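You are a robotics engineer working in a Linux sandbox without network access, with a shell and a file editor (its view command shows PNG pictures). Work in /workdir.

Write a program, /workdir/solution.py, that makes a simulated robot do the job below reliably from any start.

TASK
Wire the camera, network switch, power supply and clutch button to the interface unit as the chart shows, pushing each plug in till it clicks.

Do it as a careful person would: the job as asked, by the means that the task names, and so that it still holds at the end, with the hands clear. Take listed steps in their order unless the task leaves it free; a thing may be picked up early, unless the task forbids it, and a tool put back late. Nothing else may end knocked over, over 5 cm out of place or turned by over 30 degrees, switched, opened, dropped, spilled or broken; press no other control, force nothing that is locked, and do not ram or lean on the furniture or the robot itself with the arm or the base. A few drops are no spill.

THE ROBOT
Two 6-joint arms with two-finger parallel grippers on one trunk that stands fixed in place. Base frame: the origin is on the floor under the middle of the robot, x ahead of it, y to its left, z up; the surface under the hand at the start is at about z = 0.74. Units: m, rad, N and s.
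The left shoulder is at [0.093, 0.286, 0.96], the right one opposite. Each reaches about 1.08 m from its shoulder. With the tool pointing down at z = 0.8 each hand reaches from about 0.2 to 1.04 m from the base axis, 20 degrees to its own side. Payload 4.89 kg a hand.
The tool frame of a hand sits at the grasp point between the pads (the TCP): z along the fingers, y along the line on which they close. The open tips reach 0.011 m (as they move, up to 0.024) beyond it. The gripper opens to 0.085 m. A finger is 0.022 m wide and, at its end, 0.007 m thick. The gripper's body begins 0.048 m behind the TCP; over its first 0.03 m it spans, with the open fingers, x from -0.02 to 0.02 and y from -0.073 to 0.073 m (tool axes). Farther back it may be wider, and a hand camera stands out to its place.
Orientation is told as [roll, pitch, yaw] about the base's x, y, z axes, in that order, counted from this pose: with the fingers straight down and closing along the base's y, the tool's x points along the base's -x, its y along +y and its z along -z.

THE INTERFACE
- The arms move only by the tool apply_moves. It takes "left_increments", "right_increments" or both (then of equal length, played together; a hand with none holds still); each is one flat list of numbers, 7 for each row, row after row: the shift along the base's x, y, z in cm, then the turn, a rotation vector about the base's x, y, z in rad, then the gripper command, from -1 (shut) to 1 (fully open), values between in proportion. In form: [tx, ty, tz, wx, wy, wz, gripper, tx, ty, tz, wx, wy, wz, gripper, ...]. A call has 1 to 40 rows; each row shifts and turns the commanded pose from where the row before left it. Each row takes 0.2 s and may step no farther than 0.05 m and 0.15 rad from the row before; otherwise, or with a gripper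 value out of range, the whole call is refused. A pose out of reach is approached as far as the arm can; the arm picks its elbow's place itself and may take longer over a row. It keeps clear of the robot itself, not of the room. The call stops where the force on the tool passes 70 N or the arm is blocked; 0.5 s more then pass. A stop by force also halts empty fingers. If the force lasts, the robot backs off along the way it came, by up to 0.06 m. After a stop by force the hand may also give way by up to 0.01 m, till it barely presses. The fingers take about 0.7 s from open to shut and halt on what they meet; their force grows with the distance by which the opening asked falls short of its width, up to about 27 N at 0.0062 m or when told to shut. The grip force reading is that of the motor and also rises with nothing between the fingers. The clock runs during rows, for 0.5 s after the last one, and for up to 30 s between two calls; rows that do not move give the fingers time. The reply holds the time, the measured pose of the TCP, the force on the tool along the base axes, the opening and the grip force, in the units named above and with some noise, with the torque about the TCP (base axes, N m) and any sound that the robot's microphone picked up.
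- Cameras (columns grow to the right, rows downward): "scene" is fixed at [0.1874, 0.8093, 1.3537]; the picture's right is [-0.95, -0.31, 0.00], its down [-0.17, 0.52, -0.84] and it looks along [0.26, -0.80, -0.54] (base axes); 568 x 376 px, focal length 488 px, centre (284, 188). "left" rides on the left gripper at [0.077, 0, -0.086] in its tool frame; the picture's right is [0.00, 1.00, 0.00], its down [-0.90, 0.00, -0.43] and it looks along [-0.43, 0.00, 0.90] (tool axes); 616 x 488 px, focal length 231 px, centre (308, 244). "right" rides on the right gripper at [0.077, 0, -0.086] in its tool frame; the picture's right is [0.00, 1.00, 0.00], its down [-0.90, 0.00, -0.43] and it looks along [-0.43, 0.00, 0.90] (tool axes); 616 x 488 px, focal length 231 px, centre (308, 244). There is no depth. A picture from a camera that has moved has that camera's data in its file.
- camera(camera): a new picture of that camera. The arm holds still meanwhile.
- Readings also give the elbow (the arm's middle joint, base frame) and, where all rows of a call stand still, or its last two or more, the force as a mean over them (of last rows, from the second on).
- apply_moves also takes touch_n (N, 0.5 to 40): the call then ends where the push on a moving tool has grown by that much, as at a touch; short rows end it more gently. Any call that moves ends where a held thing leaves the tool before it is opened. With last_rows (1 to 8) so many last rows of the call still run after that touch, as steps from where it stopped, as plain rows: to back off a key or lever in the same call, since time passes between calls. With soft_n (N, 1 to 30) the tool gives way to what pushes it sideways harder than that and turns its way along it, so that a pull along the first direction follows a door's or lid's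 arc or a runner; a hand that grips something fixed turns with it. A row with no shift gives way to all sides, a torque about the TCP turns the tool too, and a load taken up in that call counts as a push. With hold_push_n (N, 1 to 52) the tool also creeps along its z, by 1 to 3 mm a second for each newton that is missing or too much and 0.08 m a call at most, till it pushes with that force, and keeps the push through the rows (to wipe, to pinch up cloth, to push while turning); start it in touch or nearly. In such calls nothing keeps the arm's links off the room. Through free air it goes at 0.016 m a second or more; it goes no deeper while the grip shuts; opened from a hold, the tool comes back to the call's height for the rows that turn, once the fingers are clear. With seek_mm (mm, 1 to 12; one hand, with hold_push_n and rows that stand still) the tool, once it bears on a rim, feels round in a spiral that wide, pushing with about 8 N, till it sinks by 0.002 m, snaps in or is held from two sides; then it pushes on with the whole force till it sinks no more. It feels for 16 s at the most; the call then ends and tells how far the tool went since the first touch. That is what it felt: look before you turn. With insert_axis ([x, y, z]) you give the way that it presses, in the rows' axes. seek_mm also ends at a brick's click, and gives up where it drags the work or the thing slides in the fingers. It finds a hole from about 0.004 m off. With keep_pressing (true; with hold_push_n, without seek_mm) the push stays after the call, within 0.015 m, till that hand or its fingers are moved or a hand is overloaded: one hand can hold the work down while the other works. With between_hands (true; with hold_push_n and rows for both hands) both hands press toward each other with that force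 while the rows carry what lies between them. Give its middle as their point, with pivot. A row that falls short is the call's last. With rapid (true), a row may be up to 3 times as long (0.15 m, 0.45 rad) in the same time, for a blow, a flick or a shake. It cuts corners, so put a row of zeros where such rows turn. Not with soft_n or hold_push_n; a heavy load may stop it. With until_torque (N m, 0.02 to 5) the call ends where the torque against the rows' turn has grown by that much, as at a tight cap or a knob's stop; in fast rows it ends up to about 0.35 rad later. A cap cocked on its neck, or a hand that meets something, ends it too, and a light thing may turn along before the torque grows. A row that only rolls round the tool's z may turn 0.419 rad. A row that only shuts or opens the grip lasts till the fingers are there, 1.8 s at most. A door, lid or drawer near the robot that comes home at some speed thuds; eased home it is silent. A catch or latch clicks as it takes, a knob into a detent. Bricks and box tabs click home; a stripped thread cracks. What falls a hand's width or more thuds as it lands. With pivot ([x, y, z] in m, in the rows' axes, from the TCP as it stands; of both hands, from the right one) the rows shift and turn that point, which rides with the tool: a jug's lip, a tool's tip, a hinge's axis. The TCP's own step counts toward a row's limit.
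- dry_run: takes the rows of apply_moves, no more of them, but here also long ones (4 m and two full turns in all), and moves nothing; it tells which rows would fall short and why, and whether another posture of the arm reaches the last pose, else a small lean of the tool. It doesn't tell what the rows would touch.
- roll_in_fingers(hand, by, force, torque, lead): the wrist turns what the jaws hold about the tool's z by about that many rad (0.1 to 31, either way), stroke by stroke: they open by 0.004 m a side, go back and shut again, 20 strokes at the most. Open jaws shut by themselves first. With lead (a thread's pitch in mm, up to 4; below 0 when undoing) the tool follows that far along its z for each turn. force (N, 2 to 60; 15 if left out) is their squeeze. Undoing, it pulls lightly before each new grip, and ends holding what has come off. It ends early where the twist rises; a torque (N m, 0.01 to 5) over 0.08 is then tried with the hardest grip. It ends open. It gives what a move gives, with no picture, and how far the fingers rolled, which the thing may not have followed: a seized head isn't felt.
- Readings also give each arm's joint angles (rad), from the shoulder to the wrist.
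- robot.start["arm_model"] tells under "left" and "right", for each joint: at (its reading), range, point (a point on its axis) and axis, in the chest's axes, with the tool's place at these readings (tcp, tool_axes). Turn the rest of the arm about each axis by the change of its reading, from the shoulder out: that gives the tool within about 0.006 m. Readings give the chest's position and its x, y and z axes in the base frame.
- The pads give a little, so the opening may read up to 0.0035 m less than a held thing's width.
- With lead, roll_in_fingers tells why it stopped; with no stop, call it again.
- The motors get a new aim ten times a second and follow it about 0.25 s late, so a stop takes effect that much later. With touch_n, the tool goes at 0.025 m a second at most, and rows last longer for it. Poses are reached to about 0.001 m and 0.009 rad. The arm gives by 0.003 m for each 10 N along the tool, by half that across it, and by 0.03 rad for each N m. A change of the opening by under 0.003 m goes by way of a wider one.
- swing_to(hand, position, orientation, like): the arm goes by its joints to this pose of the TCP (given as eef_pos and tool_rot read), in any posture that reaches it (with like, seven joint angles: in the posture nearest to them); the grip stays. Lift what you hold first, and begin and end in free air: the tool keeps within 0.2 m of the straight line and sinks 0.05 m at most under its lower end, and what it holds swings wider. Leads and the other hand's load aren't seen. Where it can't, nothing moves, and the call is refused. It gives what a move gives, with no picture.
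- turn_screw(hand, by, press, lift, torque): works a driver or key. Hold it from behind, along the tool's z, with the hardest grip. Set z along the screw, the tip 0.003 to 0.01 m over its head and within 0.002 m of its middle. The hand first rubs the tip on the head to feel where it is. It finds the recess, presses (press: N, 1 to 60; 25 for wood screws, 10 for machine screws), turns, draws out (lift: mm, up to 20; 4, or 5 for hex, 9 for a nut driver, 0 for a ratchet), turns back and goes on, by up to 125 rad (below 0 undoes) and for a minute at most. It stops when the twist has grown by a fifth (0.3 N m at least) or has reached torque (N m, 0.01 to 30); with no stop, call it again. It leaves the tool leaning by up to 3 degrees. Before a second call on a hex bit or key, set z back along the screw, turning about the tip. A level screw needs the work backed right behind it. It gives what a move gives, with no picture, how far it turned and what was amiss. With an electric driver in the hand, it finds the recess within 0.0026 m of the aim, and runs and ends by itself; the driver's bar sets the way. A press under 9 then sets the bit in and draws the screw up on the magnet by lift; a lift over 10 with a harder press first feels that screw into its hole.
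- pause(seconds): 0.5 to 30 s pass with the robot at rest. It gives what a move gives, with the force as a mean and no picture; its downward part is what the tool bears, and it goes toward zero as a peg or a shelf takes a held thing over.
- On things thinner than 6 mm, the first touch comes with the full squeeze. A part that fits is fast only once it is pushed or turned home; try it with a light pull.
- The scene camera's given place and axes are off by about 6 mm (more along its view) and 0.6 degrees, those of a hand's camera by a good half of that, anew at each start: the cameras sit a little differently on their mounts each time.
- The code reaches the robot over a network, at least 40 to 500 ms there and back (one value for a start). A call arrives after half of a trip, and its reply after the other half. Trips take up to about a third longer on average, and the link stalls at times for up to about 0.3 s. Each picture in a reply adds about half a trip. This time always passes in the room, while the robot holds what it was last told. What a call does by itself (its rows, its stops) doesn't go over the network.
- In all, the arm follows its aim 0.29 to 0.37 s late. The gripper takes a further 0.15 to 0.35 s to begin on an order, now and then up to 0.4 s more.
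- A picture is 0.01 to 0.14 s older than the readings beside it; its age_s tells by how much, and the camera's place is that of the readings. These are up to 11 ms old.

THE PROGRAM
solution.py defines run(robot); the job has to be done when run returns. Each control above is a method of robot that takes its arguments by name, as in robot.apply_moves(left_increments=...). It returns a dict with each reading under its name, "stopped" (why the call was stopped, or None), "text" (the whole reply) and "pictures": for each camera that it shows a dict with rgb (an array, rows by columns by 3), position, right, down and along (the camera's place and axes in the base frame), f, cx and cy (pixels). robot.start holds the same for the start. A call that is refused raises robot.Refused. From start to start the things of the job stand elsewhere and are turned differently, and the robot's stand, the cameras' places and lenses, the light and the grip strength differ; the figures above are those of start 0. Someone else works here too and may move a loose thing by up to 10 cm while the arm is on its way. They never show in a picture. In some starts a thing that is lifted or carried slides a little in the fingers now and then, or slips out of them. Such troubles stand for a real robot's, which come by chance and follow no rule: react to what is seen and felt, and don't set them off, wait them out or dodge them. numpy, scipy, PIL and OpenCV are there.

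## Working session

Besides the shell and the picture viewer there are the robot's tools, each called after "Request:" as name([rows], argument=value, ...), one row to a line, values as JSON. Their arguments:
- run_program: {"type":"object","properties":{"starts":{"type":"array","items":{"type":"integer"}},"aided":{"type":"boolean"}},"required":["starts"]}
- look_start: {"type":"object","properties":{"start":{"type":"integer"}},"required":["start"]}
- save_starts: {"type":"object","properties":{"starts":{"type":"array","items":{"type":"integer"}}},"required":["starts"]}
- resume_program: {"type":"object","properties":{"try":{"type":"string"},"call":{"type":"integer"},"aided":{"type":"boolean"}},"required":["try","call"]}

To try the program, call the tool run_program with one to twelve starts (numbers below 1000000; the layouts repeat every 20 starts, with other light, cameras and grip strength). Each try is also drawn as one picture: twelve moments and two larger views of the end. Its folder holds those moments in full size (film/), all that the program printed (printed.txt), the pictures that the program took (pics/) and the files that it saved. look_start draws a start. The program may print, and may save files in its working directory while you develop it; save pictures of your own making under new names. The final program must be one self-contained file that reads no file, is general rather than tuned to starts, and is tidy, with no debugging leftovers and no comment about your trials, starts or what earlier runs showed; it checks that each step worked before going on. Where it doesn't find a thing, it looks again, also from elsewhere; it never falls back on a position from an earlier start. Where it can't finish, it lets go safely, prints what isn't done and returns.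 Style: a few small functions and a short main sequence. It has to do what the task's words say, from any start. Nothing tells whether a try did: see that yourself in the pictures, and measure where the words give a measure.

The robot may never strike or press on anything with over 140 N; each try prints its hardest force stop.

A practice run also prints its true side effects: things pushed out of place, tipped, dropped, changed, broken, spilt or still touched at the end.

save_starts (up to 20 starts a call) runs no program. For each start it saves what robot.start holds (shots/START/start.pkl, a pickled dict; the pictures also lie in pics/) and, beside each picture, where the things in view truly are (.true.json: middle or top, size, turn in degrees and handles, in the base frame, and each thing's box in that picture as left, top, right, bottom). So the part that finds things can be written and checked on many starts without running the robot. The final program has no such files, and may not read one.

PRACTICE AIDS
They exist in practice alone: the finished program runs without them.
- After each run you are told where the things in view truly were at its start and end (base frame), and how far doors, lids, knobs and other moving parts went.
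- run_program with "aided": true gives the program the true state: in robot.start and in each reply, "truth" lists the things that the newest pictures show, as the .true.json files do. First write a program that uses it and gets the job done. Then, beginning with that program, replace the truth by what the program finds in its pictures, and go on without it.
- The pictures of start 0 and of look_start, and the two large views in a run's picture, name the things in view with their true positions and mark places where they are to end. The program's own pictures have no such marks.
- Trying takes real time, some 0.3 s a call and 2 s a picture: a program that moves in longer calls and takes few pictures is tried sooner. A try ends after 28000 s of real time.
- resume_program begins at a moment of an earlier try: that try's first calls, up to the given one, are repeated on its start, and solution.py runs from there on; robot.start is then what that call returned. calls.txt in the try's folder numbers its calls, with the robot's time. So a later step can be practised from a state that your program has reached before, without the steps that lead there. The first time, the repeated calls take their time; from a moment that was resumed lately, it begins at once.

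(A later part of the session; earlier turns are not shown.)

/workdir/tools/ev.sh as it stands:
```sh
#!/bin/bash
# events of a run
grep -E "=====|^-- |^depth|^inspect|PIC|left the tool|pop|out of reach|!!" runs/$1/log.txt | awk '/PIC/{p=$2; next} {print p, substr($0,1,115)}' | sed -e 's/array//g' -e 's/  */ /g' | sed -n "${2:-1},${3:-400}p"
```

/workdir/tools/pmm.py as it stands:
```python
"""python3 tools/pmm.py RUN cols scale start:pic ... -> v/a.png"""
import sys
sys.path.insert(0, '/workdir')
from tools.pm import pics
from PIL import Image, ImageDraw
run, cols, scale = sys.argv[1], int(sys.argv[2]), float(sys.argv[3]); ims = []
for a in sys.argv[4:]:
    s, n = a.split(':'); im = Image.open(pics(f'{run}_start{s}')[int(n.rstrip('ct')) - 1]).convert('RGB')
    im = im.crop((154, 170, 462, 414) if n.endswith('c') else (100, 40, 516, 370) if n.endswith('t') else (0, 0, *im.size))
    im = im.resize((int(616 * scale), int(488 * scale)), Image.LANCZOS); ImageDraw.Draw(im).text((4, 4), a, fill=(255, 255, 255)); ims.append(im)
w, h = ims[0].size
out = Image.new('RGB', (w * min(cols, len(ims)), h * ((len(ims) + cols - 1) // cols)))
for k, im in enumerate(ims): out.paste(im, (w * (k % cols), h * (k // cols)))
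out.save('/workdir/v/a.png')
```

```bash
cd /workdir; python3 tools/brief.py 036 | cut -c1-250; python3 tools/swing.py plug 036 | cut -c1-130 | head -8; python3 tools/swing.py shift 036 | cut -c1-170; python3 -c "
from PIL import Image
ims=[Image.open(f'runs/036_start{s}/film.png').crop((0,600,640,1000)) for s in (205,206,211,203)]
o=Image.new('RGB',(1280,800))
for k,i in enumerate(ims): o.paste(i,(640*(k%2),400*(k//2)))
o.save('v/a.png')"
```

```text
200 |Y: Pu21 ok Bd25 d Pd29 ok |B: Pu33 ok Pd37 ok |R: L Pu45 ok Pd49 ok |G: L Pu57 ok Pd61 ok
201 |Y: Pru21 ok Pd25 ok |B: Pu29 ok Pd33 ok |R: L Bu41 Pd42 ok Bu46 R Pru51 ok |G: L Pu59 ok Pd63 ok
202 |Y: L Bu25 Pd26 ok Pu30 ok |B: Pu34 ok Pd38 ok |R: L Pu46 ok Pd50 ok |G: L Pu58 ok Pd62 ok
203 |Y: Pu21 ok Pd25 ok |B: Pu29 ok Pd33 ok |R: L Bu44 Bd45 d0 L Pu52 ok Pd56 ok |G: L Pu64 ok Pd68 ok
204 |Y: Pu21 ok Pd25 ok |B: Pu29 ok Pd33 ok |R: L Pu41 ok Pd45 ok |G: L Bu53 Pd54 ok Bu58 d Pu62 ok
205 |Y: Pu21 ok Pd25 ok |B: L Pu33 ok Bd37 d Bd41 d Pd45 ok |R: L Pu53 ok Pd57 ok |G: L Pu65 ok Bd69 d Pd73 x tok
206 OOR#21 |Y: Pu21 ok Bd25 d Pd29 ok |B: L Bu37 Bd38 d Pu42 ok Bd46 d Pd50 ok |R: L Pu58 ok Pd62 ok |G: L Pru70 ok Pd74 ok
207 |Y: Pu21 ok Pd25 ok |B: Bu30 Bd31 d Pu35 ok Pd39 ok |R: L Pu47 ok Pd51 ok |G: L Pu59 ok Pd63 ok
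208 |Y: Bu21 Pd22 ok Pu26 ok |B: Pu30 ok Bd34 d Pd38 ok |R: L Pu46 ok Pd50 ok |G: L Pu58 ok Pd62 ok
209 |Y: Pru21 x tok Bd25 d Pd29 ok |B: Pu33 ok Pd37 ok |R: L Pu45 ok Pd49 ok |G: L Pu57 ok Pd61 ok
210 |Y: Pu21 ok Bd25 d Pd29 ok |B: L Pu37 ok Bd41 d Pd45 ok |R: L Pu53 ok Pd57 ok |G: L Pu65 ok Pd69 ok
211 |Y: L0 L0 Pru25 ok Pd29 ok |B: L0 L0 Pu37 x tx tok Pd41 ok |R: L Pu49 ok Pd53 ok |G: L Pu61 x tok Pd65 ok
48
036_start208  blue   unit   me [-0.167 -0.156]   78 | other [-0.216 -0.146] -> [-0.269 -0.107] moved 0.066
036_start207  red    unit   me [-0.184 -0.044]  -93 | other [-0.222 -0.012] -> [-0.253 -0.069] moved 0.065
036_start208  red    unit   me [-0.19  -0.048]  -93 | other [-0.224 -0.018] -> [-0.252 -0.068] moved 0.057
036_start202  blue   unit   me [-0.191 -0.083]  103 | other [-0.229 -0.114] -> [-0.251 -0.098] moved 0.027
036_start211  blue   unit   me [-0.262 -0.066] -119 | other [-0.252 -0.037] -> [-0.25  -0.034] moved 0.003
036_start201  blue   unit   me [-0.194 -0.153]  102 | other [-0.243 -0.164] -> [-0.246 -0.162] moved 0.003
036_start203  red    unit   me [-0.15  -0.063]  -89 | other [-0.221 -0.029] -> [-0.245 -0.063] moved 0.042
2
036_start207  blue   loose  0.030 me [-0.165 -0.157]  113 -> [-0.15 -0.1 ] turn  -21 | other [-0.181 -0.154] -> [-0.191 -0.139] moved 0.018
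036_start206  blue   loose  0.030 me [-0.215 -0.006]   74 -> [-0.14  0.01] turn   -5 | other [-0.19   0.029] -> [-0.191  0.039] moved 0.010
```

View /workdir/v/a.png

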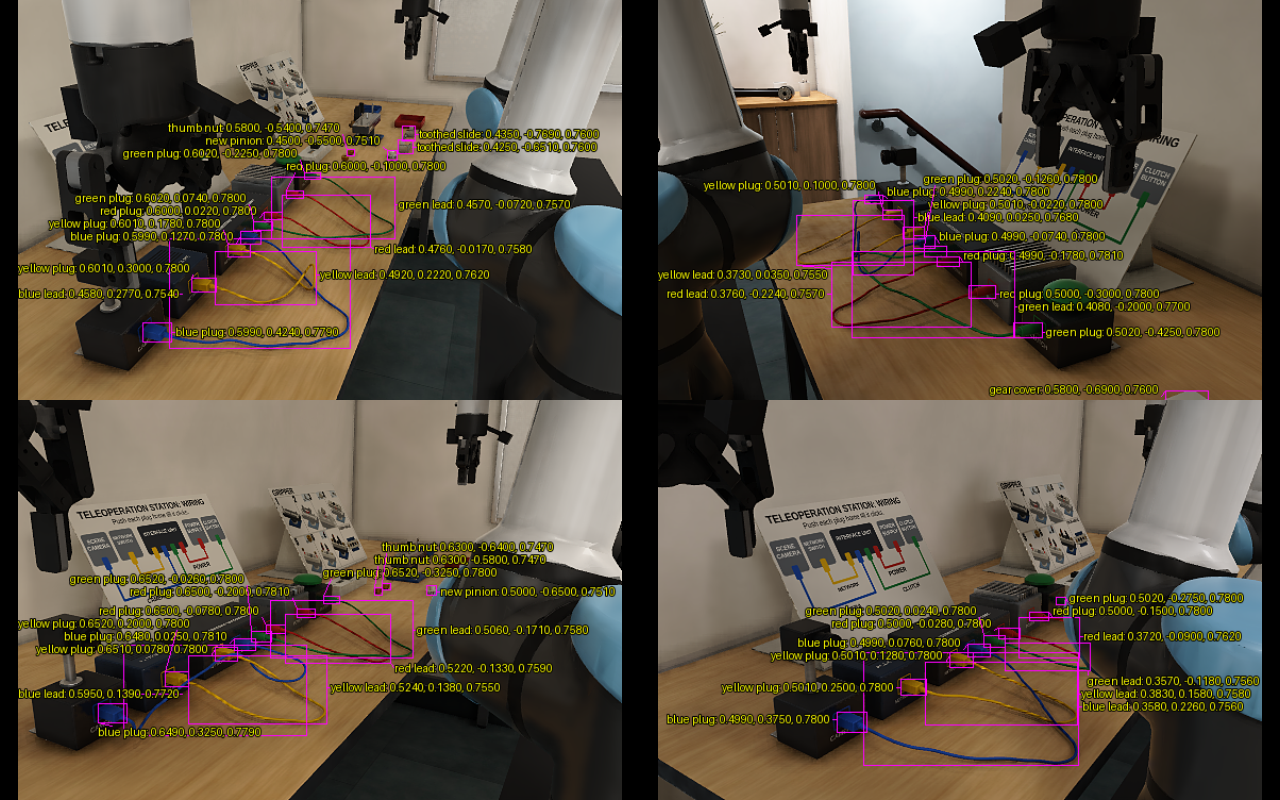

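```bash
cd /workdir; tools/ev.sh 036_start206 | sed -n '/blue/,$p' | cut -c1-130 | grep -vE "red|green" | head -40; grep -E "heard" runs/036_start206/log.txt | cut -c1-30,130-260 | head -12; python3 tools/pmm.py 036 3 0.85 206:36 206:41 206:43c 206:45 206:51c 206:78t
```

```text
PIC32 ===== found blue 2 of 2
PIC34 -- traced 66 44.333333333333336 [ 0.2755 -0.3752 0.743 ]
PIC34 -- drag right [ 0.2637 -0.4238 0.743 ] [-2.7596 0.35 0. ] 1 4 0.0020000000000000018
PIC34 -- moved True
PIC36 ===== found blue 2 of 2
PIC37 ===== ('blue', 'unit') BLOCKED
PIC38 ===== ('blue', 'device') BLOCKED
PIC39 -- drag right [ 0.2915 -0.135 0.743 ] [1.2865 0. 0. ] 4 0 (0.03, ([ 0.3748, -0.0898, 0.747 ]), np.fl
PIC39 -- moved True
PIC41 ===== found blue 2 of 2
PIC42 ===== ('blue', 'unit') ('right', ([1.7416, 0.1 , 0. ]))
PIC44 depth [ 0.0099 -0.0001 -0.0002] snap
PIC45 ===== found blue 1 of 1
PIC46 ===== ('blue', 'device') BLOCKED
PIC47 -- drag right [ 0.3987 -0.0649 0.743 ] [-1.4533 0. 0. ] 4 0 (0.03, ([ 0.3748, -0.0898, 0.747 ]), np
PIC47 -- moved True
PIC49 ===== found blue 1 of 1
PIC50 ===== ('blue', 'device') ('left', ([-3.7999, 0.32 , 0. ]))
PIC52 depth [0.0106 0.0002 0.0017] snap
PIC55 -- traced 32 33.75 [0.2181 0.1232 0.743 ]
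PIC55 -- drag right [0.2396 0.1062 0.743 ] [-0.7538 0. 0. ] 1 4 0.09450000000000001
PIC55 -- moved True
PIC60 depth [ 0.0148 -0.0004 0.0001] snap
PIC64 depth [ 0.0098 0.0001 -0.0002] snap
PIC67 -- traced 65 43.5 [0.3518 0.2056 0.743 ]
PIC67 -- drag left [0.3258 0.2525 0.743 ] [-0.2057 0. 0. ] 1 4 0.0030000000000000027
PIC67 -- moved True
PIC72 depth [ 0.0168 -0.0006 -0.0002] snap
PIC76 depth [0.0146 0.0003 0.0009] snap
PIC78 inspect ('yellow', 'unit') 0.89 [-0.3689 0.5386 0.01 ]
PIC78 inspect ('blue', 'unit') 0.91 [-0.2164 0.2147 0.0034]
PIC79 inspect ('blue', 'device') 0.85 [ 0.0634 -0.2396 -0.0183]
PIC79 inspect ('yellow', 'device') 0.9 [-0.0931 -0.0067 -0.0062]
#64 t114/172 r n4 [0.4897, -0.m': 5, 'insert_axis': [1, 0, 0]} the right tool went since the first touch: [0.0132, -0.0008, 0.0004] heard: snap stopped in row 4 
#105 t197/347 r n8 [0.4952, 0.in row 8 (right hand): the force on the tool changed by as much as was asked; the commanded pose now l
#175 t347/663 r n8 [0.4958, -0ed in row 8 (right hand): the force on the tool changed by as much as was asked; the commanded pose now l
#222 t440/828 l n4 [0.4931, 0.': 5, 'insert_axis': [1, 0, 0]} the left tool went since the first touch: [0.007, -0.0001, 0.0013] heard: snap stopped in row 4 (le
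#288 t559/1031 r n7 [0.4917, -
#311 t599/1085 r n8 [0.4955, -stopped in row 8 (right hand): the force on the tool changed by as much as was asked; the commanded pose now l
#354 t701/1303 r n9 [0.4927, -ped in row 9 (right hand): the force on the tool changed by as much as was asked; the commanded pose now l
#375 t740/1382 r n4 [0.4956, -_mm': 5, 'insert_axis': [1, 0, 0]} the right tool went since the first touch: [0.0071, 0.0002, 0.0012] heard: snap stopped in row 4
```

View /workdir/v/a.png

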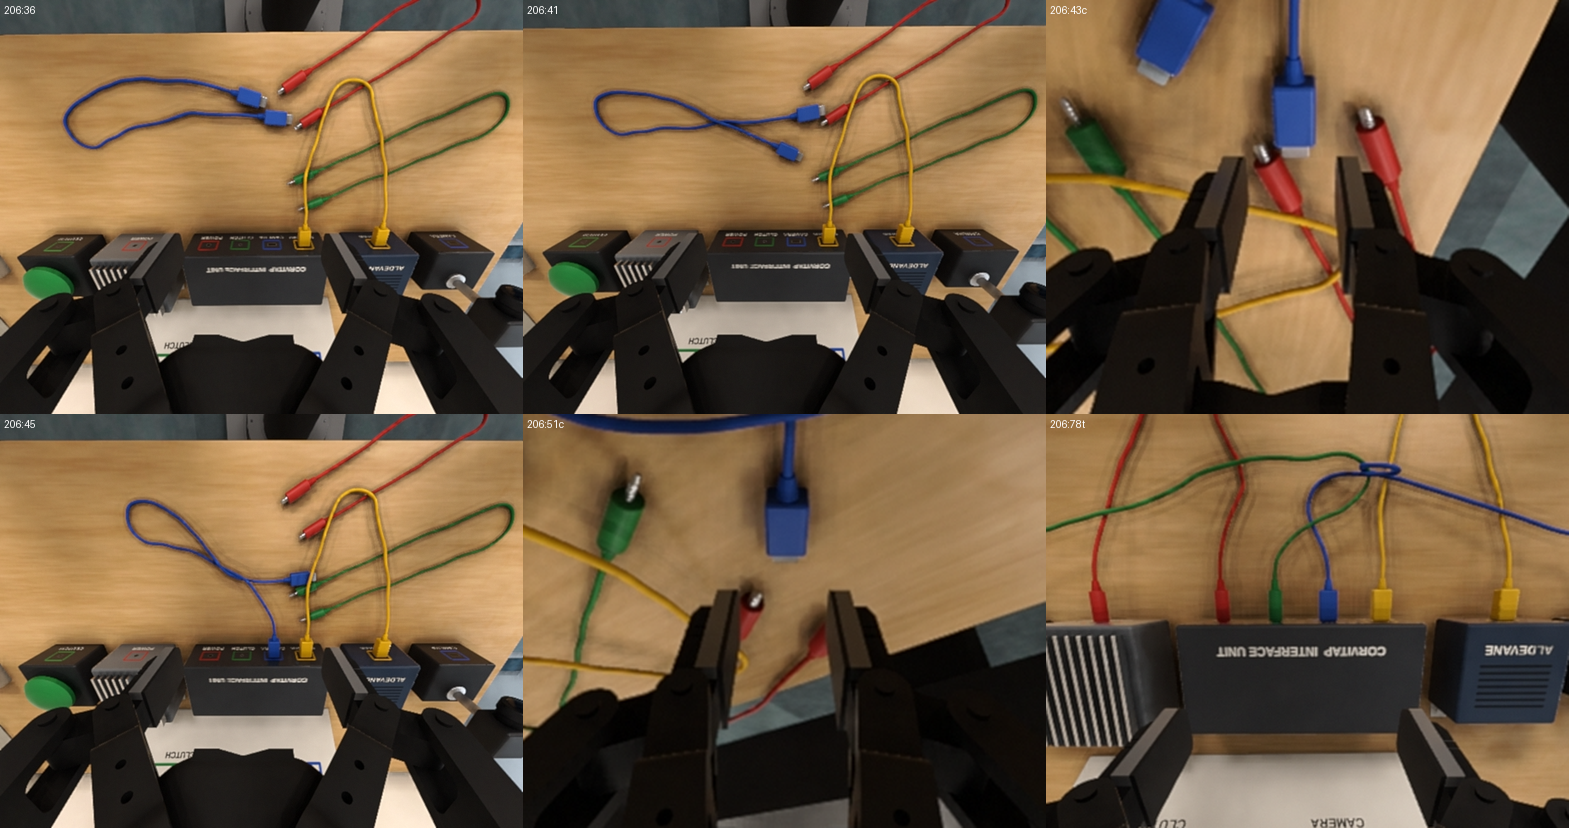

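Request:
run_program(starts=[212,213,214,215,216,217,218,219,221,222,226,231], aided=true)

```text
start 212: the program ran to its end; ended at 633 s after 354 calls; force stops 0; side effects: none; picture: runs/037_start212/film.png
truly, at the start (base frame, m): blue lead middle [0.435, -0.139, 0.743]; blue plug middle [0.382, 0.016, 0.747], turned 28.0 degrees; blue plug middle [0.338, -0.008, 0.747], turned 28.0 degrees; yellow lead middle [0.529, -0.2, 0.75]; yellow plug middle [0.506, -0.064, 0.747], turned 31.0 degrees; yellow plug middle [0.463, -0.09, 0.747], turned 31.0 degrees; red lead middle [0.414, 0.329, 0.743]; red plug middle [0.463, 0.205, 0.747], turned -169.0 degrees; red plug middle [0.414, 0.196, 0.747], turned -169.0 degrees; green lead middle [0.484, 0.212, 0.743]; green plug middle [0.512, 0.045, 0.747], turned 168.0 degrees; green plug middle [0.463, 0.055, 0.747], turned 168.0 degrees; wiring chart middle [0.82, -0.091, 0.873], turned -89.0 degrees
truly, at the end (base frame, m): blue lead middle [0.408, 0.226, 0.754]; blue plug middle [0.549, 0.076, 0.78], turned -90.0 degrees; blue plug middle [0.549, 0.374, 0.78], turned -89.0 degrees; yellow lead middle [0.423, 0.185, 0.759]; yellow plug middle [0.551, 0.128, 0.78], turned -90.0 degrees; yellow plug middle [0.551, 0.25, 0.78], turned -90.0 degrees; red lead middle [0.422, -0.087, 0.758]; red plug middle [0.55, -0.028, 0.78], turned -90.0 degrees; red plug middle [0.55, -0.15, 0.78], turned -90.0 degrees; green lead middle [0.407, -0.118, 0.762]; green plug middle [0.552, -0.275, 0.78], turned 90.0 degrees; green plug middle [0.552, 0.024, 0.78], turned 90.0 degrees; new pinion middle [0.4, -0.6, 0.751], turned -90.0 degrees; toothed slide middle [0.375, -0.701, 0.76], turned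 -90.0 degrees; thumb nut middle [0.53, -0.59, 0.747], turned -90.0 degrees; thumb nut middle [0.53, -0.53, 0.747], turned -90.0 degrees
truly, parts that move: light switch rocker turns from -7 (shut) to 7 (open) degrees: 7 at the start, 7 to 7 on the way, 7 at the end

start 213: the program ran to its end; ended at 697 s after 371 calls; force stops 0; side effects: none; picture: runs/037_start213/film.png
truly, at the start (base frame, m): blue lead middle [0.382, -0.087, 0.743]; blue plug middle [0.407, 0.074, 0.747], turned 0.0 degrees; blue plug middle [0.357, 0.074, 0.747], turned 0.0 degrees; yellow lead middle [0.545, -0.183, 0.743]; yellow plug middle [0.569, -0.05, 0.747], turned 0.0 degrees; yellow plug middle [0.519, -0.05, 0.747], turned 0.0 degrees; red lead middle [0.439, 0.385, 0.743]; red plug middle [0.447, 0.251, 0.747], turned 173.0 degrees; red plug middle [0.397, 0.258, 0.747], turned 173.0 degrees; green lead middle [0.552, 0.423, 0.743]; green plug middle [0.552, 0.253, 0.747], turned 154.0 degrees; green plug middle [0.507, 0.276, 0.747], turned 154.0 degrees; wiring chart middle [0.873, -0.046, 0.873], turned -100.0 degrees
truly, at the end (base frame, m): blue lead middle [0.458, 0.275, 0.756]; blue plug middle [0.599, 0.126, 0.78], turned -90.0 degrees; blue plug middle [0.599, 0.425, 0.78], turned -90.0 degrees; yellow lead middle [0.472, 0.232, 0.758]; yellow plug middle [0.601, 0.178, 0.78], turned -90.0 degrees; yellow plug middle [0.601, 0.3, 0.78], turned -89.0 degrees; red lead middle [0.472, -0.033, 0.759]; red plug middle [0.6, 0.022, 0.78], turned -90.0 degrees; red plug middle [0.6, -0.1, 0.78], turned -91.0 degrees; green lead middle [0.459, -0.088, 0.758]; green plug middle [0.602, 0.074, 0.78], turned -90.0 degrees; green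 plug middle [0.602, -0.225, 0.78], turned -90.0 degrees; toothed slide middle [0.425, -0.651, 0.76], turned -90.0 degrees; new pinion middle [0.45, -0.55, 0.751], turned -90.0 degrees; thumb nut middle [0.58, -0.54, 0.747], turned -90.0 degrees; toothed slide middle [0.435, -0.769, 0.76], turned 90.0 degrees

start 214: the program ran to its end; ended at 681 s after 331 calls; force stops 0; side effects: none; picture: runs/037_start214/film.png
truly, at the start (base frame, m): blue lead middle [0.406, -0.269, 0.742]; blue plug middle [0.472, -0.12, 0.747], turned -15.0 degrees; blue plug middle [0.424, -0.107, 0.747], turned -15.0 degrees; yellow lead middle [0.593, -0.291, 0.743]; yellow plug middle [0.603, -0.156, 0.747], turned 7.0 degrees; yellow plug middle [0.553, -0.161, 0.747], turned 7.0 degrees; red lead middle [0.503, 0.283, 0.743]; red plug middle [0.508, 0.15, 0.747], turned 172.0 degrees; red plug middle [0.459, 0.157, 0.747], turned 172.0 degrees; green lead middle [0.597, 0.232, 0.743]; green plug middle [0.608, 0.063, 0.747], turned 156.0 degrees; green plug middle [0.562, 0.084, 0.747], turned 156.0 degrees
truly, at the end (base frame, m): blue lead middle [0.509, 0.171, 0.756]; blue plug middle [0.649, 0.026, 0.78], turned -90.0 degrees; blue plug middle [0.65, 0.325, 0.78], turned -90.0 degrees; yellow lead middle [0.522, 0.136, 0.758]; yellow plug middle [0.651, 0.078, 0.78], turned -91.0 degrees; yellow plug middle [0.651, 0.2, 0.78], turned -90.0 degrees; red lead middle [0.522, -0.137, 0.758]; red plug middle [0.649, -0.078, 0.781], turned -90.0 degrees; red plug middle [0.65, -0.2, 0.78], turned -90.0 degrees; green lead middle [0.506, -0.183, 0.757]; green plug middle [0.65, -0.026, 0.78], turned -90.0 degrees; green plug middle [0.652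, -0.325, 0.78], turned -90.0 degrees; new pinion middle [0.5, -0.65, 0.751], turned -90.0 degrees; toothed slide middle [0.475, -0.751, 0.76], turned -90.0 degrees; thumb nut middle [0.63, -0.58, 0.747], turned -90.0 degrees; thumb nut middle [0.63, -0.64, 0.747], turned -90.0 degrees

start 215: the program ran to its end; ended at 637 s after 306 calls; force stops 0; side effects: none; picture: runs/037_start215/film.png
truly, at the start (base frame, m): blue lead middle [0.499, -0.113, 0.743]; blue plug middle [0.467, 0.051, 0.747], turned 39.0 degrees; blue plug middle [0.428, 0.02, 0.747], turned 39.0 degrees; yellow lead middle [0.62, -0.165, 0.743]; yellow plug middle [0.599, -0.028, 0.747], turned 28.0 degrees; yellow plug middle [0.555, -0.052, 0.747], turned 28.0 degrees; red lead middle [0.416, 0.282, 0.743]; red plug middle [0.486, 0.168, 0.747], turned -159.0 degrees; red plug middle [0.439, 0.15, 0.747], turned -159.0 degrees; green lead middle [0.54, 0.35, 0.743]; green plug middle [0.608, 0.198, 0.747], turned -165.0 degrees; green plug middle [0.56, 0.185, 0.747], turned -165.0 degrees
truly, at the end (base frame, m): blue lead middle [0.508, 0.284, 0.756]; blue plug middle [0.649, 0.126, 0.78], turned -92.0 degrees; blue plug middle [0.649, 0.424, 0.78], turned -87.0 degrees; yellow lead middle [0.523, 0.244, 0.757]; yellow plug middle [0.651, 0.178, 0.78], turned -90.0 degrees; yellow plug middle [0.651, 0.3, 0.78], turned -90.0 degrees; red lead middle [0.522, -0.039, 0.759]; red plug middle [0.65, 0.022, 0.78], turned -90.0 degrees; red plug middle [0.65, -0.1, 0.78], turned -90.0 degrees; green lead middle [0.507, -0.067, 0.755]; green plug middle [0.652, 0.074, 0.78], turned -90.0 degrees; green plug middle [0.652, -0.225, 0.78], turned -90.0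 degrees; toothed slide middle [0.475, -0.651, 0.76], turned -90.0 degrees; new pinion middle [0.5, -0.55, 0.751], turned -90.0 degrees; toothed slide middle [0.485, -0.769, 0.76], turned 90.0 degrees; thumb nut middle [0.63, -0.54, 0.747], turned -90.0 degrees

start 216: the program ran to its end; ended at 873 s after 440 calls; force stops 0; side effects: none; picture: runs/037_start216/film.png
truly, at the start (base frame, m): blue lead middle [0.276, -0.297, 0.743]; blue plug middle [0.298, -0.135, 0.747], turned 1.0 degrees; blue plug middle [0.248, -0.136, 0.747], turned 1.0 degrees; yellow lead middle [0.418, -0.242, 0.743]; yellow plug middle [0.407, -0.106, 0.747], turned 19.0 degrees; yellow plug middle [0.36, -0.122, 0.747], turned 19.0 degrees; red lead middle [0.239, 0.113, 0.743]; red plug middle [0.255, -0.02, 0.747], turned 176.0 degrees; red plug middle [0.205, -0.016, 0.747], turned 176.0 degrees; green lead middle [0.381, 0.181, 0.743]; green plug middle [0.397, 0.012, 0.747], turned 161.0 degrees; green plug middle [0.349, 0.028, 0.747], turned 161.0 degrees; light switch rocker middle [0.885, 0.2, 1.123], turned to 7.0 degrees (shut -7.0, open 7.0); wiring chart middle [0.741, -0.102, 0.873], turned -86.0 degrees; gear cover middle [0.53, -0.64, 0.76], turned -90.0 degrees; thumb nut middle [0.43, -0.63, 0.747], turned -90.0 degrees
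truly, at the end (base frame, m): blue lead middle [0.308, 0.117, 0.754]; blue plug middle [0.449, -0.024, 0.78], turned -90.0 degrees; blue plug middle [0.449, 0.275, 0.78], turned -89.0 degrees; yellow lead middle [0.323, 0.088, 0.763]; yellow plug middle [0.451, 0.028, 0.78], turned -91.0 degrees; yellow plug middle [0.451, 0.15, 0.78], turned -90.0 degrees; red lead middle [0.322, -0.192, 0.765]; red plug middle [0.45, -0.251, 0.78], turned 93.0 degrees; red plug middle [0.45, -0.128, 0.78], turned 90.0 degrees; green lead middle [0.309, -0.235, 0.753]; green plug middle [0.452, -0.076, 0.78], turned -90.0 degrees; green plug middle [0.452, -0.375, 0.78], turned -90.0 degrees; thumb nut middle [0.43, -0.63, 0.747], turned -90.0 degrees; gear cover middle [0.53, -0.64, 0.76], turned -90.0 degrees; thumb nut middle [0.43, -0.69, 0.747], turned -90.0 degrees; new pinion middle [0.3, -0.7, 0.751], turned -90.0 degrees
truly, parts that move: light switch rocker turns from -7 (shut) to 7 (open) degrees: 7 at the start, 7 to 7 on the way, 7 at the end

start 217: the program ran to its end; ended at 633 s after 320 calls; force stops 0; side effects: none; picture: runs/037_start217/film.png
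truly, at the start (base frame, m): blue lead middle [0.44, -0.143, 0.743]; blue plug middle [0.431, 0.02, 0.747], turned 13.0 degrees; blue plug middle [0.382, 0.01, 0.747], turned 14.0 degrees; yellow lead middle [0.518, -0.18, 0.743]; yellow plug middle [0.544, -0.043, 0.747], turned -3.0 degrees; yellow plug middle [0.498, -0.052, 0.747], turned 1.0 degrees; red lead middle [0.354, 0.209, 0.742]; red plug middle [0.413, 0.089, 0.747], turned -164.0 degrees; red plug middle [0.365, 0.076, 0.747], turned -164.0 degrees; green lead middle [0.509, 0.231, 0.743]; green plug middle [0.561, 0.074, 0.747], turned -170.0 degrees; green plug middle [0.511, 0.065, 0.747], turned -170.0 degrees; wiring chart middle [0.879, 0.033, 0.873], turned -93.0 degrees
truly, at the end (base frame, m): blue lead middle [0.457, 0.225, 0.756]; blue plug middle [0.599, 0.076, 0.78], turned -91.0 degrees; blue plug middle [0.599, 0.374, 0.78], turned -88.0 degrees; yellow lead middle [0.473, 0.182, 0.756]; yellow plug middle [0.602, 0.128, 0.78], turned -90.0 degrees; yellow plug middle [0.601, 0.25, 0.78], turned -90.0 degrees; red lead middle [0.475, -0.071, 0.758]; red plug middle [0.6, -0.028, 0.78], turned -90.0 degrees; red plug middle [0.6, -0.15, 0.78], turned -90.0 degrees; green lead middle [0.457, -0.115, 0.756]; green plug middle [0.602, 0.024, 0.78], turned -90.0 degrees; green plug middle [0.602, -0.275, 0.78], turned -90.0 degrees; new pinion middle [0.45, -0.6, 0.751], turned -90.0 degrees; toothed slide middle [0.425, -0.701, 0.76], turned -90.0 degrees; thumb nut middle [0.58, -0.59, 0.747], turned -90.0 degrees; thumb nut middle [0.58, -0.53, 0.747], turned -90.0 degrees

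start 218: the program ran to its end; ended at 555 s after 298 calls; force stops 0; side effects: none; picture: runs/037_start218/film.png
truly, at the start (base frame, m): blue lead middle [0.395, -0.224, 0.743]; blue plug middle [0.379, -0.062, 0.747], turned 14.0 degrees; blue plug middle [0.331, -0.074, 0.747], turned 15.0 degrees; yellow lead middle [0.43, -0.325, 0.744]; yellow plug middle [0.515, -0.216, 0.747], turned -27.0 degrees; yellow plug middle [0.459, -0.194, 0.747], turned -27.0 degrees; red lead middle [0.393, 0.184, 0.743]; red plug middle [0.376, 0.052, 0.747], turned 164.0 degrees; red plug middle [0.328, 0.066, 0.747], turned 161.0 degrees; green lead middle [0.466, 0.167, 0.743]; green plug middle [0.47, 0.002, 0.747], turned 178.0 degrees; green plug middle [0.42, 0.007, 0.747], turned 174.0 degrees; wiring chart middle [0.825, -0.062, 0.873], turned -96.0 degrees
truly, at the end (base frame, m): blue lead middle [0.408, 0.176, 0.754]; blue plug middle [0.549, 0.026, 0.78], turned -90.0 degrees; blue plug middle [0.549, 0.325, 0.78], turned -88.0 degrees; yellow lead middle [0.423, 0.134, 0.759]; yellow plug middle [0.551, 0.078, 0.78], turned -90.0 degrees; yellow plug middle [0.552, 0.2, 0.78], turned -90.0 degrees; red lead middle [0.426, -0.154, 0.759]; red plug middle [0.55, -0.078, 0.78], turned -90.0 degrees; red plug middle [0.55, -0.2, 0.78], turned -90.0 degrees; green lead middle [0.407, -0.172, 0.755]; green plug middle [0.552, -0.026, 0.78], turned -90.0 degrees; green plug middle [0.552, -0.325, 0.78], turned -90.0 degrees; new pinion middle [0.4, -0.65, 0.751], turned -90.0 degrees; thumb nut middle [0.53, -0.58, 0.747], turned -90.0 degrees; thumb nut middle [0.53, -0.64, 0.747], turned -90.0 degrees; toothed slide middle [0.375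, -0.751, 0.76], turned -90.0 degrees

start 219: the program ran to its end; ended at 622 s after 311 calls; force stops 0; side effects: none; picture: runs/037_start219/film.png
truly, at the start (base frame, m): blue lead middle [0.412, -0.215, 0.743]; blue plug middle [0.419, -0.051, 0.747], turned 6.0 degrees; blue plug middle [0.369, -0.057, 0.747], turned 6.0 degrees; yellow lead middle [0.52, -0.251, 0.743]; yellow plug middle [0.534, -0.116, 0.747], turned 5.0 degrees; yellow plug middle [0.484, -0.121, 0.747], turned 5.0 degrees; red lead middle [0.376, 0.195, 0.743]; red plug middle [0.447, 0.082, 0.747], turned -158.0 degrees; red plug middle [0.401, 0.063, 0.747], turned -158.0 degrees; green lead middle [0.545, 0.299, 0.743]; green plug middle [0.57, 0.135, 0.747], turned 180.0 degrees; green plug middle [0.519, 0.135, 0.747], turned 180.0 degrees; wiring chart middle [0.867, -0.141, 0.873], turned -95.0 degrees
truly, at the end (base frame, m): blue lead middle [0.458, 0.127, 0.756]; blue plug middle [0.599, -0.024, 0.78], turned -90.0 degrees; blue plug middle [0.599, 0.275, 0.78], turned -89.0 degrees; yellow lead middle [0.473, 0.085, 0.757]; yellow plug middle [0.601, 0.028, 0.78], turned -90.0 degrees; yellow plug middle [0.601, 0.15, 0.781], turned -90.0 degrees; red lead middle [0.473, -0.177, 0.759]; red plug middle [0.6, -0.128, 0.78], turned -90.0 degrees; red plug middle [0.6, -0.25, 0.78], turned -90.0 degrees; green lead middle [0.457, -0.226, 0.757]; green plug middle [0.602, -0.076, 0.78], turned -90.0 degrees; green plug middle [0.602, -0.375, 0.78], turned -90.0 degrees; new pinion middle [0.45, -0.7, 0.751], turned -90.0 degrees; thumb nut middle [0.58, -0.63, 0.747], turned -90.0 degrees; toothed slide middle [0.425, -0.801, 0.76], turned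 -90.0 degrees; thumb nut middle [0.58, -0.69, 0.747], turned -90.0 degrees

start 221: the program ran to its end; ended at 515 s after 278 calls; force stops 0; side effects: none; picture: runs/037_start221/film.png
truly, at the start (base frame, m): blue lead middle [0.33, -0.316, 0.743]; blue plug middle [0.321, -0.153, 0.747], turned 12.0 degrees; blue plug middle [0.272, -0.163, 0.747], turned 12.0 degrees; yellow lead middle [0.453, -0.258, 0.743]; yellow plug middle [0.463, -0.123, 0.747], turned 6.0 degrees; yellow plug middle [0.413, -0.128, 0.747], turned 6.0 degrees; red lead middle [0.257, 0.122, 0.743]; red plug middle [0.316, 0.003, 0.747], turned -164.0 degrees; red plug middle [0.268, -0.011, 0.747], turned -164.0 degrees; green lead middle [0.322, 0.149, 0.743]; green plug middle [0.412, 0.01, 0.747], turned -156.0 degrees; green plug middle [0.366, -0.011, 0.747], turned -156.0 degrees; wiring chart middle [0.783, -0.171, 0.873], turned -92.0 degrees
truly, at the end (base frame, m): blue lead middle [0.358, 0.169, 0.755]; blue plug middle [0.499, 0.026, 0.78], turned -91.0 degrees; blue plug middle [0.5, 0.325, 0.78], turned -90.0 degrees; yellow lead middle [0.372, 0.141, 0.759]; yellow plug middle [0.501, 0.078, 0.78], turned -90.0 degrees; yellow plug middle [0.502, 0.2, 0.78], turned -90.0 degrees; red lead middle [0.372, -0.135, 0.76]; red plug middle [0.5, -0.078, 0.781], turned -91.0 degrees; red plug middle [0.5, -0.2, 0.781], turned -91.0 degrees; green lead middle [0.358, -0.176, 0.761]; green plug middle [0.502, -0.325, 0.78], turned 89.0 degrees; green plug middle [0.502, -0.026, 0.78], turned 90.0 degrees; thumb nut middle [0.48, -0.58, 0.747], turned -90.0 degrees; thumb nut middle [0.48, -0.64, 0.747], turned -90.0 degrees; new pinion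 middle [0.35, -0.65, 0.751], turned -90.0 degrees; gear cover middle [0.58, -0.59, 0.76], turned -90.0 degrees

start 222: the program ran to its end; ended at 655 s after 316 calls; force stops 0; side effects: none; picture: runs/037_start222/film.png
truly, at the start (base frame, m): blue lead middle [0.484, -0.334, 0.743]; blue plug middle [0.427, -0.18, 0.747], turned 28.0 degrees; blue plug middle [0.384, -0.206, 0.747], turned 30.0 degrees; yellow lead middle [0.473, -0.318, 0.745]; yellow plug middle [0.572, -0.225, 0.747], turned -33.0 degrees; yellow plug middle [0.531, -0.195, 0.747], turned -37.0 degrees; red lead middle [0.425, 0.108, 0.743]; red plug middle [0.423, -0.025, 0.747], turned 169.0 degrees; red plug middle [0.374, -0.015, 0.747], turned 168.0 degrees; green lead middle [0.568, 0.072, 0.743]; green plug middle [0.55, -0.097, 0.747], turned 146.0 degrees; green plug middle [0.509, -0.068, 0.747], turned 146.0 degrees; wiring chart middle [0.878, -0.285, 0.873], turned -95.0 degrees; gear cover middle [0.68, -0.69, 0.76], turned -90.0 degrees; thumb nut middle [0.58, -0.68, 0.747], turned -90.0 degrees; thumb nut middle [0.58, -0.74, 0.747], turned -90.0 degrees
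truly, at the end (base frame, m): blue lead middle [0.458, 0.072, 0.754]; blue plug middle [0.599, -0.074, 0.78], turned -90.0 degrees; blue plug middle [0.6, 0.225, 0.78], turned -90.0 degrees; yellow lead middle [0.472, 0.042, 0.759]; yellow plug middle [0.601, -0.022, 0.78], turned -90.0 degrees; yellow plug middle [0.601, 0.1, 0.78], turned -90.0 degrees; red lead middle [0.472, -0.233, 0.758]; red plug middle [0.6, -0.178, 0.78], turned -90.0 degrees; red plug middle [0.599, -0.299, 0.781], turned -93.0 degrees; green lead middle [0.459, -0.29, 0.757]; green plug middle [0.602, -0.126, 0.78], turned -90.0 degrees; green plug middle [0.602, -0.425, 0.78], turned -90.0 degrees; new pinion middle [0.45, -0.75, 0.751], turned -90.0 degrees; thumb nut middle [0.58, -0.68, 0.747], turned -90.0 degrees; thumb nut middle [0.58, -0.74, 0.747], turned -90.0 degrees; toothed slide middle [0.425, -0.851, 0.76], turned -90.0 degrees

start 226: the program ran to its end; ended at 813 s after 401 calls; force stops 0; side effects: none; picture: runs/037_start226/film.png
truly, at the start (base frame, m): blue lead middle [0.284, -0.303, 0.743]; blue plug middle [0.346, -0.151, 0.747], turned -13.0 degrees; blue plug middle [0.297, -0.14, 0.747], turned -13.0 degrees; yellow lead middle [0.389, -0.251, 0.743]; yellow plug middle [0.467, -0.14, 0.747], turned -24.0 degrees; yellow plug middle [0.421, -0.12, 0.747], turned -24.0 degrees; red lead middle [0.238, 0.079, 0.738]; red plug middle [0.326, -0.021, 0.747], turned -148.0 degrees; red plug middle [0.283, -0.047, 0.747], turned -148.0 degrees; green lead middle [0.367, 0.134, 0.743]; green plug middle [0.458, -0.006, 0.747], turned -156.0 degrees; green plug middle [0.412, -0.026, 0.747], turned -156.0 degrees; gear cover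 middle [0.58, -0.69, 0.76], turned -90.0 degrees; wiring chart middle [0.78, -0.158, 0.873], turned -90.0 degrees; thumb nut middle [0.48, -0.68, 0.747], turned -90.0 degrees; thumb nut middle [0.48, -0.74, 0.747], turned -90.0 degrees
truly, at the end (base frame, m): blue lead middle [0.358, 0.078, 0.761]; blue plug middle [0.499, 0.225, 0.779], turned 91.0 degrees; blue plug middle [0.499, -0.074, 0.779], turned 89.0 degrees; yellow lead middle [0.373, 0.037, 0.764]; yellow plug middle [0.501, 0.1, 0.78], turned 90.0 degrees; yellow plug middle [0.501, -0.022, 0.78], turned 90.0 degrees; red lead middle [0.372, -0.236, 0.762]; red plug middle [0.499, -0.178, 0.781], turned -92.0 degrees; red plug middle [0.5, -0.3, 0.78], turned -91.0 degrees; green lead middle [0.357, -0.271, 0.755]; green plug middle [0.502, -0.126, 0.78], turned -90.0 degrees; green plug middle [0.502, -0.425, 0.78], turned -90.0 degrees; thumb nut middle [0.48, -0.68, 0.747], turned -90.0 degrees; thumb nut middle [0.48, -0.74, 0.747], turned -90.0 degrees; gear cover middle [0.58, -0.69, 0.76], turned -90.0 degrees; new pinion middle [0.35, -0.75, 0.751], turned -90.0 degrees

start 231: the program ran to its end; ended at 790 s after 446 calls; force stops 0; side effects: none; picture: runs/037_start231/film.png
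truly, at the start (base frame, m): blue lead middle [0.527, -0.259, 0.744]; blue plug middle [0.482, -0.101, 0.747], turned 17.0 degrees; blue plug middle [0.44, -0.123, 0.747], turned 26.0 degrees; yellow lead middle [0.544, -0.219, 0.743]; yellow plug middle [0.611, -0.104, 0.747], turned -13.0 degrees; yellow plug middle [0.565, -0.083, 0.747], turned -19.0 degrees; red lead middle [0.424, 0.147, 0.743]; red plug middle [0.483, 0.027, 0.747], turned -165.0 degrees; red plug middle [0.435, 0.014, 0.747], turned -165.0 degrees; green lead middle [0.563, 0.166, 0.743]; green plug middle [0.609, 0.007, 0.747], turned -173.0 degrees; green plug middle [0.559, 0.001, 0.747], turned -173.0 degrees; wiring chart middle [0.961, -0.133, 0.873], turned -90.0 degrees; thumb nut middle [0.63, -0.58, 0.747], turned -90.0 degrees
truly, at the end (base frame, m): blue lead middle [0.508, 0.172, 0.755]; blue plug middle [0.649, 0.026, 0.78], turned -91.0 degrees; blue plug middle [0.649, 0.324, 0.78], turned -89.0 degrees; yellow lead middle [0.523, 0.131, 0.76]; yellow plug middle [0.651, 0.078, 0.78], turned -89.0 degrees; yellow plug middle [0.651, 0.2, 0.78], turned -89.0 degrees; red lead middle [0.565, -0.07, 0.77]; red plug middle [0.649, -0.078, 0.781], turned -91.0 degrees; red plug middle [0.649, -0.199, 0.78], turned -93.0 degrees; green lead middle [0.508, -0.183, 0.76]; green plug middle [0.652, -0.325, 0.78], turned 90.0 degrees; green plug middle [0.652, -0.026, 0.78], turned 90.0 degrees; new pinion middle [0.5, -0.65, 0.751], turned -90.0 degrees; toothed slide middle [0.475, -0.751, 0.76], turned -90.0 degrees; thumb nut middle [0.63, -0.58, 0.747], turned -90.0 degrees; thumb nut middle [0.63, -0.64, 0.747], turned -90.0 degrees
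```

```bash
cd /workdir; python3 tools/brief.py 037 | cut -c1-330; tools/ev.sh 037_start214 | sed -n '/found green/,$p' | cut -c1-130; grep -n -A14 "('green', 'unit')" runs/037_start214/log.txt | head -1; awk "/===== \('green', 'unit'/{f=1} /===== found green 1/{f=0} f" runs/037_start214/log.txt | cut -c1-330 | tail -14
```

```text
212 |Y: Pru21 COR198 rg-0.5: OOR#65 rg-0.75:288 OOR#67 Bu24 Bd25 d Pu29 ok Bd33 d Pd37 ok |B: Pu41 ok Pd45 ok |R: L Pu53 ok Pd57 ok |G: L Pu65 ok Pd69 ok
213 |Y: Pru21 COR198 rg-0.5: rg-0.75:287 Bu24 Pd25 ok Bu29 d Pu33 ok |B: L Pu41 ok Pd45 ok |R: L Pu53 ok Pd57 ok |G: L Bu65 Pd66 ok Bu70 d Pu74 ok
214 |Y: Pru21 ok Pd25 ok |B: L Pu33 ok Bd37 d Pd41 ok |R: L Pu49 ok Pd53 ok |G: L Pu61 ok Pd65 ok
215 |Y: Pru21 ok Bd25 d Pd29 ok |B: Pu33 ok Pd37 ok |R: L Pu45 ok Pd49 ok |G: L Pu57 ok Pd61 ok
216 OOR#21 |Y: Pru21 ok Bd25 d Pd29 Bd33 d Pd37 ok |B: Pu41 ok Bd45 d Pd49 ok |R: L Pu57 ok Pd61 ok |G: L Bu69 Bd70 d Pu74 ok Bd78 d Bd82 d Pd86 ok
217 |Y: Pu21 ok Bd25 d Pd29 ok |B: Pu33 ok Pd37 ok |R: L Pu45 ok Pd49 ok |G: L Pu57 ok Bd61 d Pd65 ok
218 |Y: Pu21 ok Pd25 ok |B: Pu29 ok Pd33 ok |R: L Pu41 ok Pd45 ok |G: L Pu53 ok Pd57 ok
219 |Y: Pu21 ok Bd25 d Pd29 ok |B: Pu33 ok Pd37 ok |R: L Pu45 ok Pd49 ok |G: L Pu57 ok Pd61 ok
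221 |Y: Pru21 ok Pd25 ok |B: Pu29 ok Pd33 ok |R: L0 L0 Pu41 ok Pd45 ok |G: L Pu53 ok Pd57 ok
222 |Y: L Bu25 Pd26 ok Pu30 ok |B: Pu34 ok Pd38 ok |R: L Pu46 ok Pd50 ok |G: L Pu58 ok Pd62 ok
226 OOR#21 |Y: Pu21 Pu25 TIP14 L Pu32 ok Pd36 ok |B: L Bu44 Pd45 ok Pu49 x tx tx Pu53 ok |R: L0 L0 Pu61 ok Pd65 ok |G: L Pu73 ok Pd77 ok
231 |Y: L0 L Bu27 Pd28 ok Bu32 d Pu36 ok |B: Pu40 ok Pd44 x tx Pd48 ok |R: L Pu56 ok Pd60 ok |G: L Pu68 x tx tx tx tx Bu72 Pd73 ok Pu77 ok
PIC56 ===== found green 2 of 2
PIC58 -- traced 65 43.5 [0.5887 0.2997 0.743 ]
PIC58 -- drag left [0.584 0.3605 0.743 ] [-0.1276 0. 0. ] 1 4 0.027000000000000024
PIC58 -- moved True
PIC60 ===== found green 2 of 2
PIC61 ===== ('green', 'unit') ('left', ([-1.9614, 0.1 , 0. ]))
PIC63 depth [ 0.0139 -0.0002 0.0006] snap
PIC64 ===== found green 1 of 1
PIC65 ===== ('green', 'device') ('right', ([-1.8541, 0.1 , 0. ]))
PIC67 depth [0.0141 0.0001 0.0001] snap
PIC68 inspect ('red', 'device') 0.89 [0.5977 0.0903 0.0055]
PIC68 inspect ('green', 'device') 0.88 [ 1.1024 -0.0633 -0.0067]
PIC69 inspect ('red', 'unit') 0.9 [ 0.7669 -0.113 0.0068]
PIC69 inspect ('green', 'unit') 0.9 [-1.4775 0.1027 -0.0009]
PIC69 inspect ('blue', 'unit') 0.88 [1.1696 0.0484 0.0075]
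PIC69 inspect ('yellow', 'unit') 0.89 [-0.0008 0.7796 0.0189]
PIC70 inspect ('yellow', 'device') 0.89 [-0.1983 -0.352 0.0086]
PIC70 inspect ('blue', 'device') 0.87 [-0.2888 0.1157 -0.0072]
53:STATE 45 {'sockets': {('red', 'unit'): [0.66464, -0.07824, 0.78019], ('green', 'unit'): [0.6646, -0.02624, 0.78024], ('blue', 'unit'): [0.66473, 0.02573, 0.78013], ('yellow', 'unit'): [0.66461, 0.07769, 0.78022], ('yellow', 'device'): [0.66452, 0.19972, 0.78026], ('blue', 'device'): [0.66461, 0.32468, 0.78019], ('red', 'device'): [0.66478, -0.2002, 0.78013], ('green', 'device'): [0.66496, -0.32518, 0.77995]}, 'mounts': {'left': [-0.00218, 0.0005, 0.00299, -0.00012, -0.00339, -0.00631], 'right': [-0.00027, -0.00196, 0.00686, 0.00205, 0.00204, 0.00867]}, 'seated': set(), 'parked': {'left': True, 'right': True}}
#291 t605/1147 l n2 [0.625, -0.0264, 0.7982] [-0.007, -0.1, 0.0] F [0.1, -0.9, 0.1] op 0.014 
#292 t606/1149 l n1 [0.626, -0.0267, 0.7989] [-0.007, -0.1, 0.0] F [-0.2, 0.5, -0.7] op 0.0137 
#293 t608/1157 l n6 [0.6361, -0.0259, 0.7991] [-0.005, -0.1, 0.0] F [-3.1, 0.9, 1.4] op 0.0137 {'touch_n': 6}
#294 t610/1164 l n9 [0.6444, -0.0263, 0.7989] [0.002, -0.099, 0.002] F [4.4, -0.1, -0.8] op 0.0137 {'touch_n': 17} stopped in row 8 (left hand): the force on the tool changed by as much as was asked; the commanded pose now li
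#295 t612/1169 l n4 [0.6447, -0.0264, 0.7991] [0.007, -0.089, 0.002] F [-7.58, 1.75, 1.65] op 0.0137 {'hold_push_n': 18, 'seek_mm': 5, 'insert_axis': [1, 0, 0]} the left tool went since the first touch: [0.0003, 0.0, 0.0002] heard: snap stopped in row 4 (left hand): it sank and bears again, or is held from two sides; the command
depth [ 0.0139 -0.0002  0.0006] snap
#296 t614/1172 l n2 [0.6447, -0.0264, 0.7991] [0.007, -0.091, 0.002] F [-0.32, -0.12, 0.01] op 0.0251 
#297 t616/1173 l n4 [0.6399, -0.0264, 0.8485] [0.007, -0.091, 0.002] F [-0.3, 0.4, 0.1] op 0.0251 
#298 t617/1175 l n2 [0.6296, -0.0258, 0.899] [0.007, -0.091, 0.002] F [0.2, -0.9, -0.1] op 0.0251 
STATE 298 {'sockets': {('red', 'unit'): [0.66464, -0.07824, 0.78019], ('green', 'unit'): [0.6646, -0.02624, 0.78024], ('blue', 'unit'): [0.66473, 0.02573, 0.78013], ('yellow', 'unit'): [0.66461, 0.07769, 0.78022], ('yellow', 'device'): [0.66452, 0.19972, 0.78026], ('blue', 'device'): [0.66461, 0.32468, 0.78019], ('red', 'device'
#299 t619/1176 l n5 [0.5444, 0.0016, 0.9602] [0.002, 0.0, 0.002] F [-0.73, 0.28, -0.14] op 0.0852 
#300 PIC64 left
  ?survey green at [ 0.4644 -0.0391  0.747 ] yaw -106 pitch -0.0 m 0.91 ERR [-0.1  0.4  0. ] yaw -0 true tilt 90 z [0.74, 0.754]
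  bend [ 0.4649 -0.0371  0.747 ] -3.1000000000000014 0.0
```

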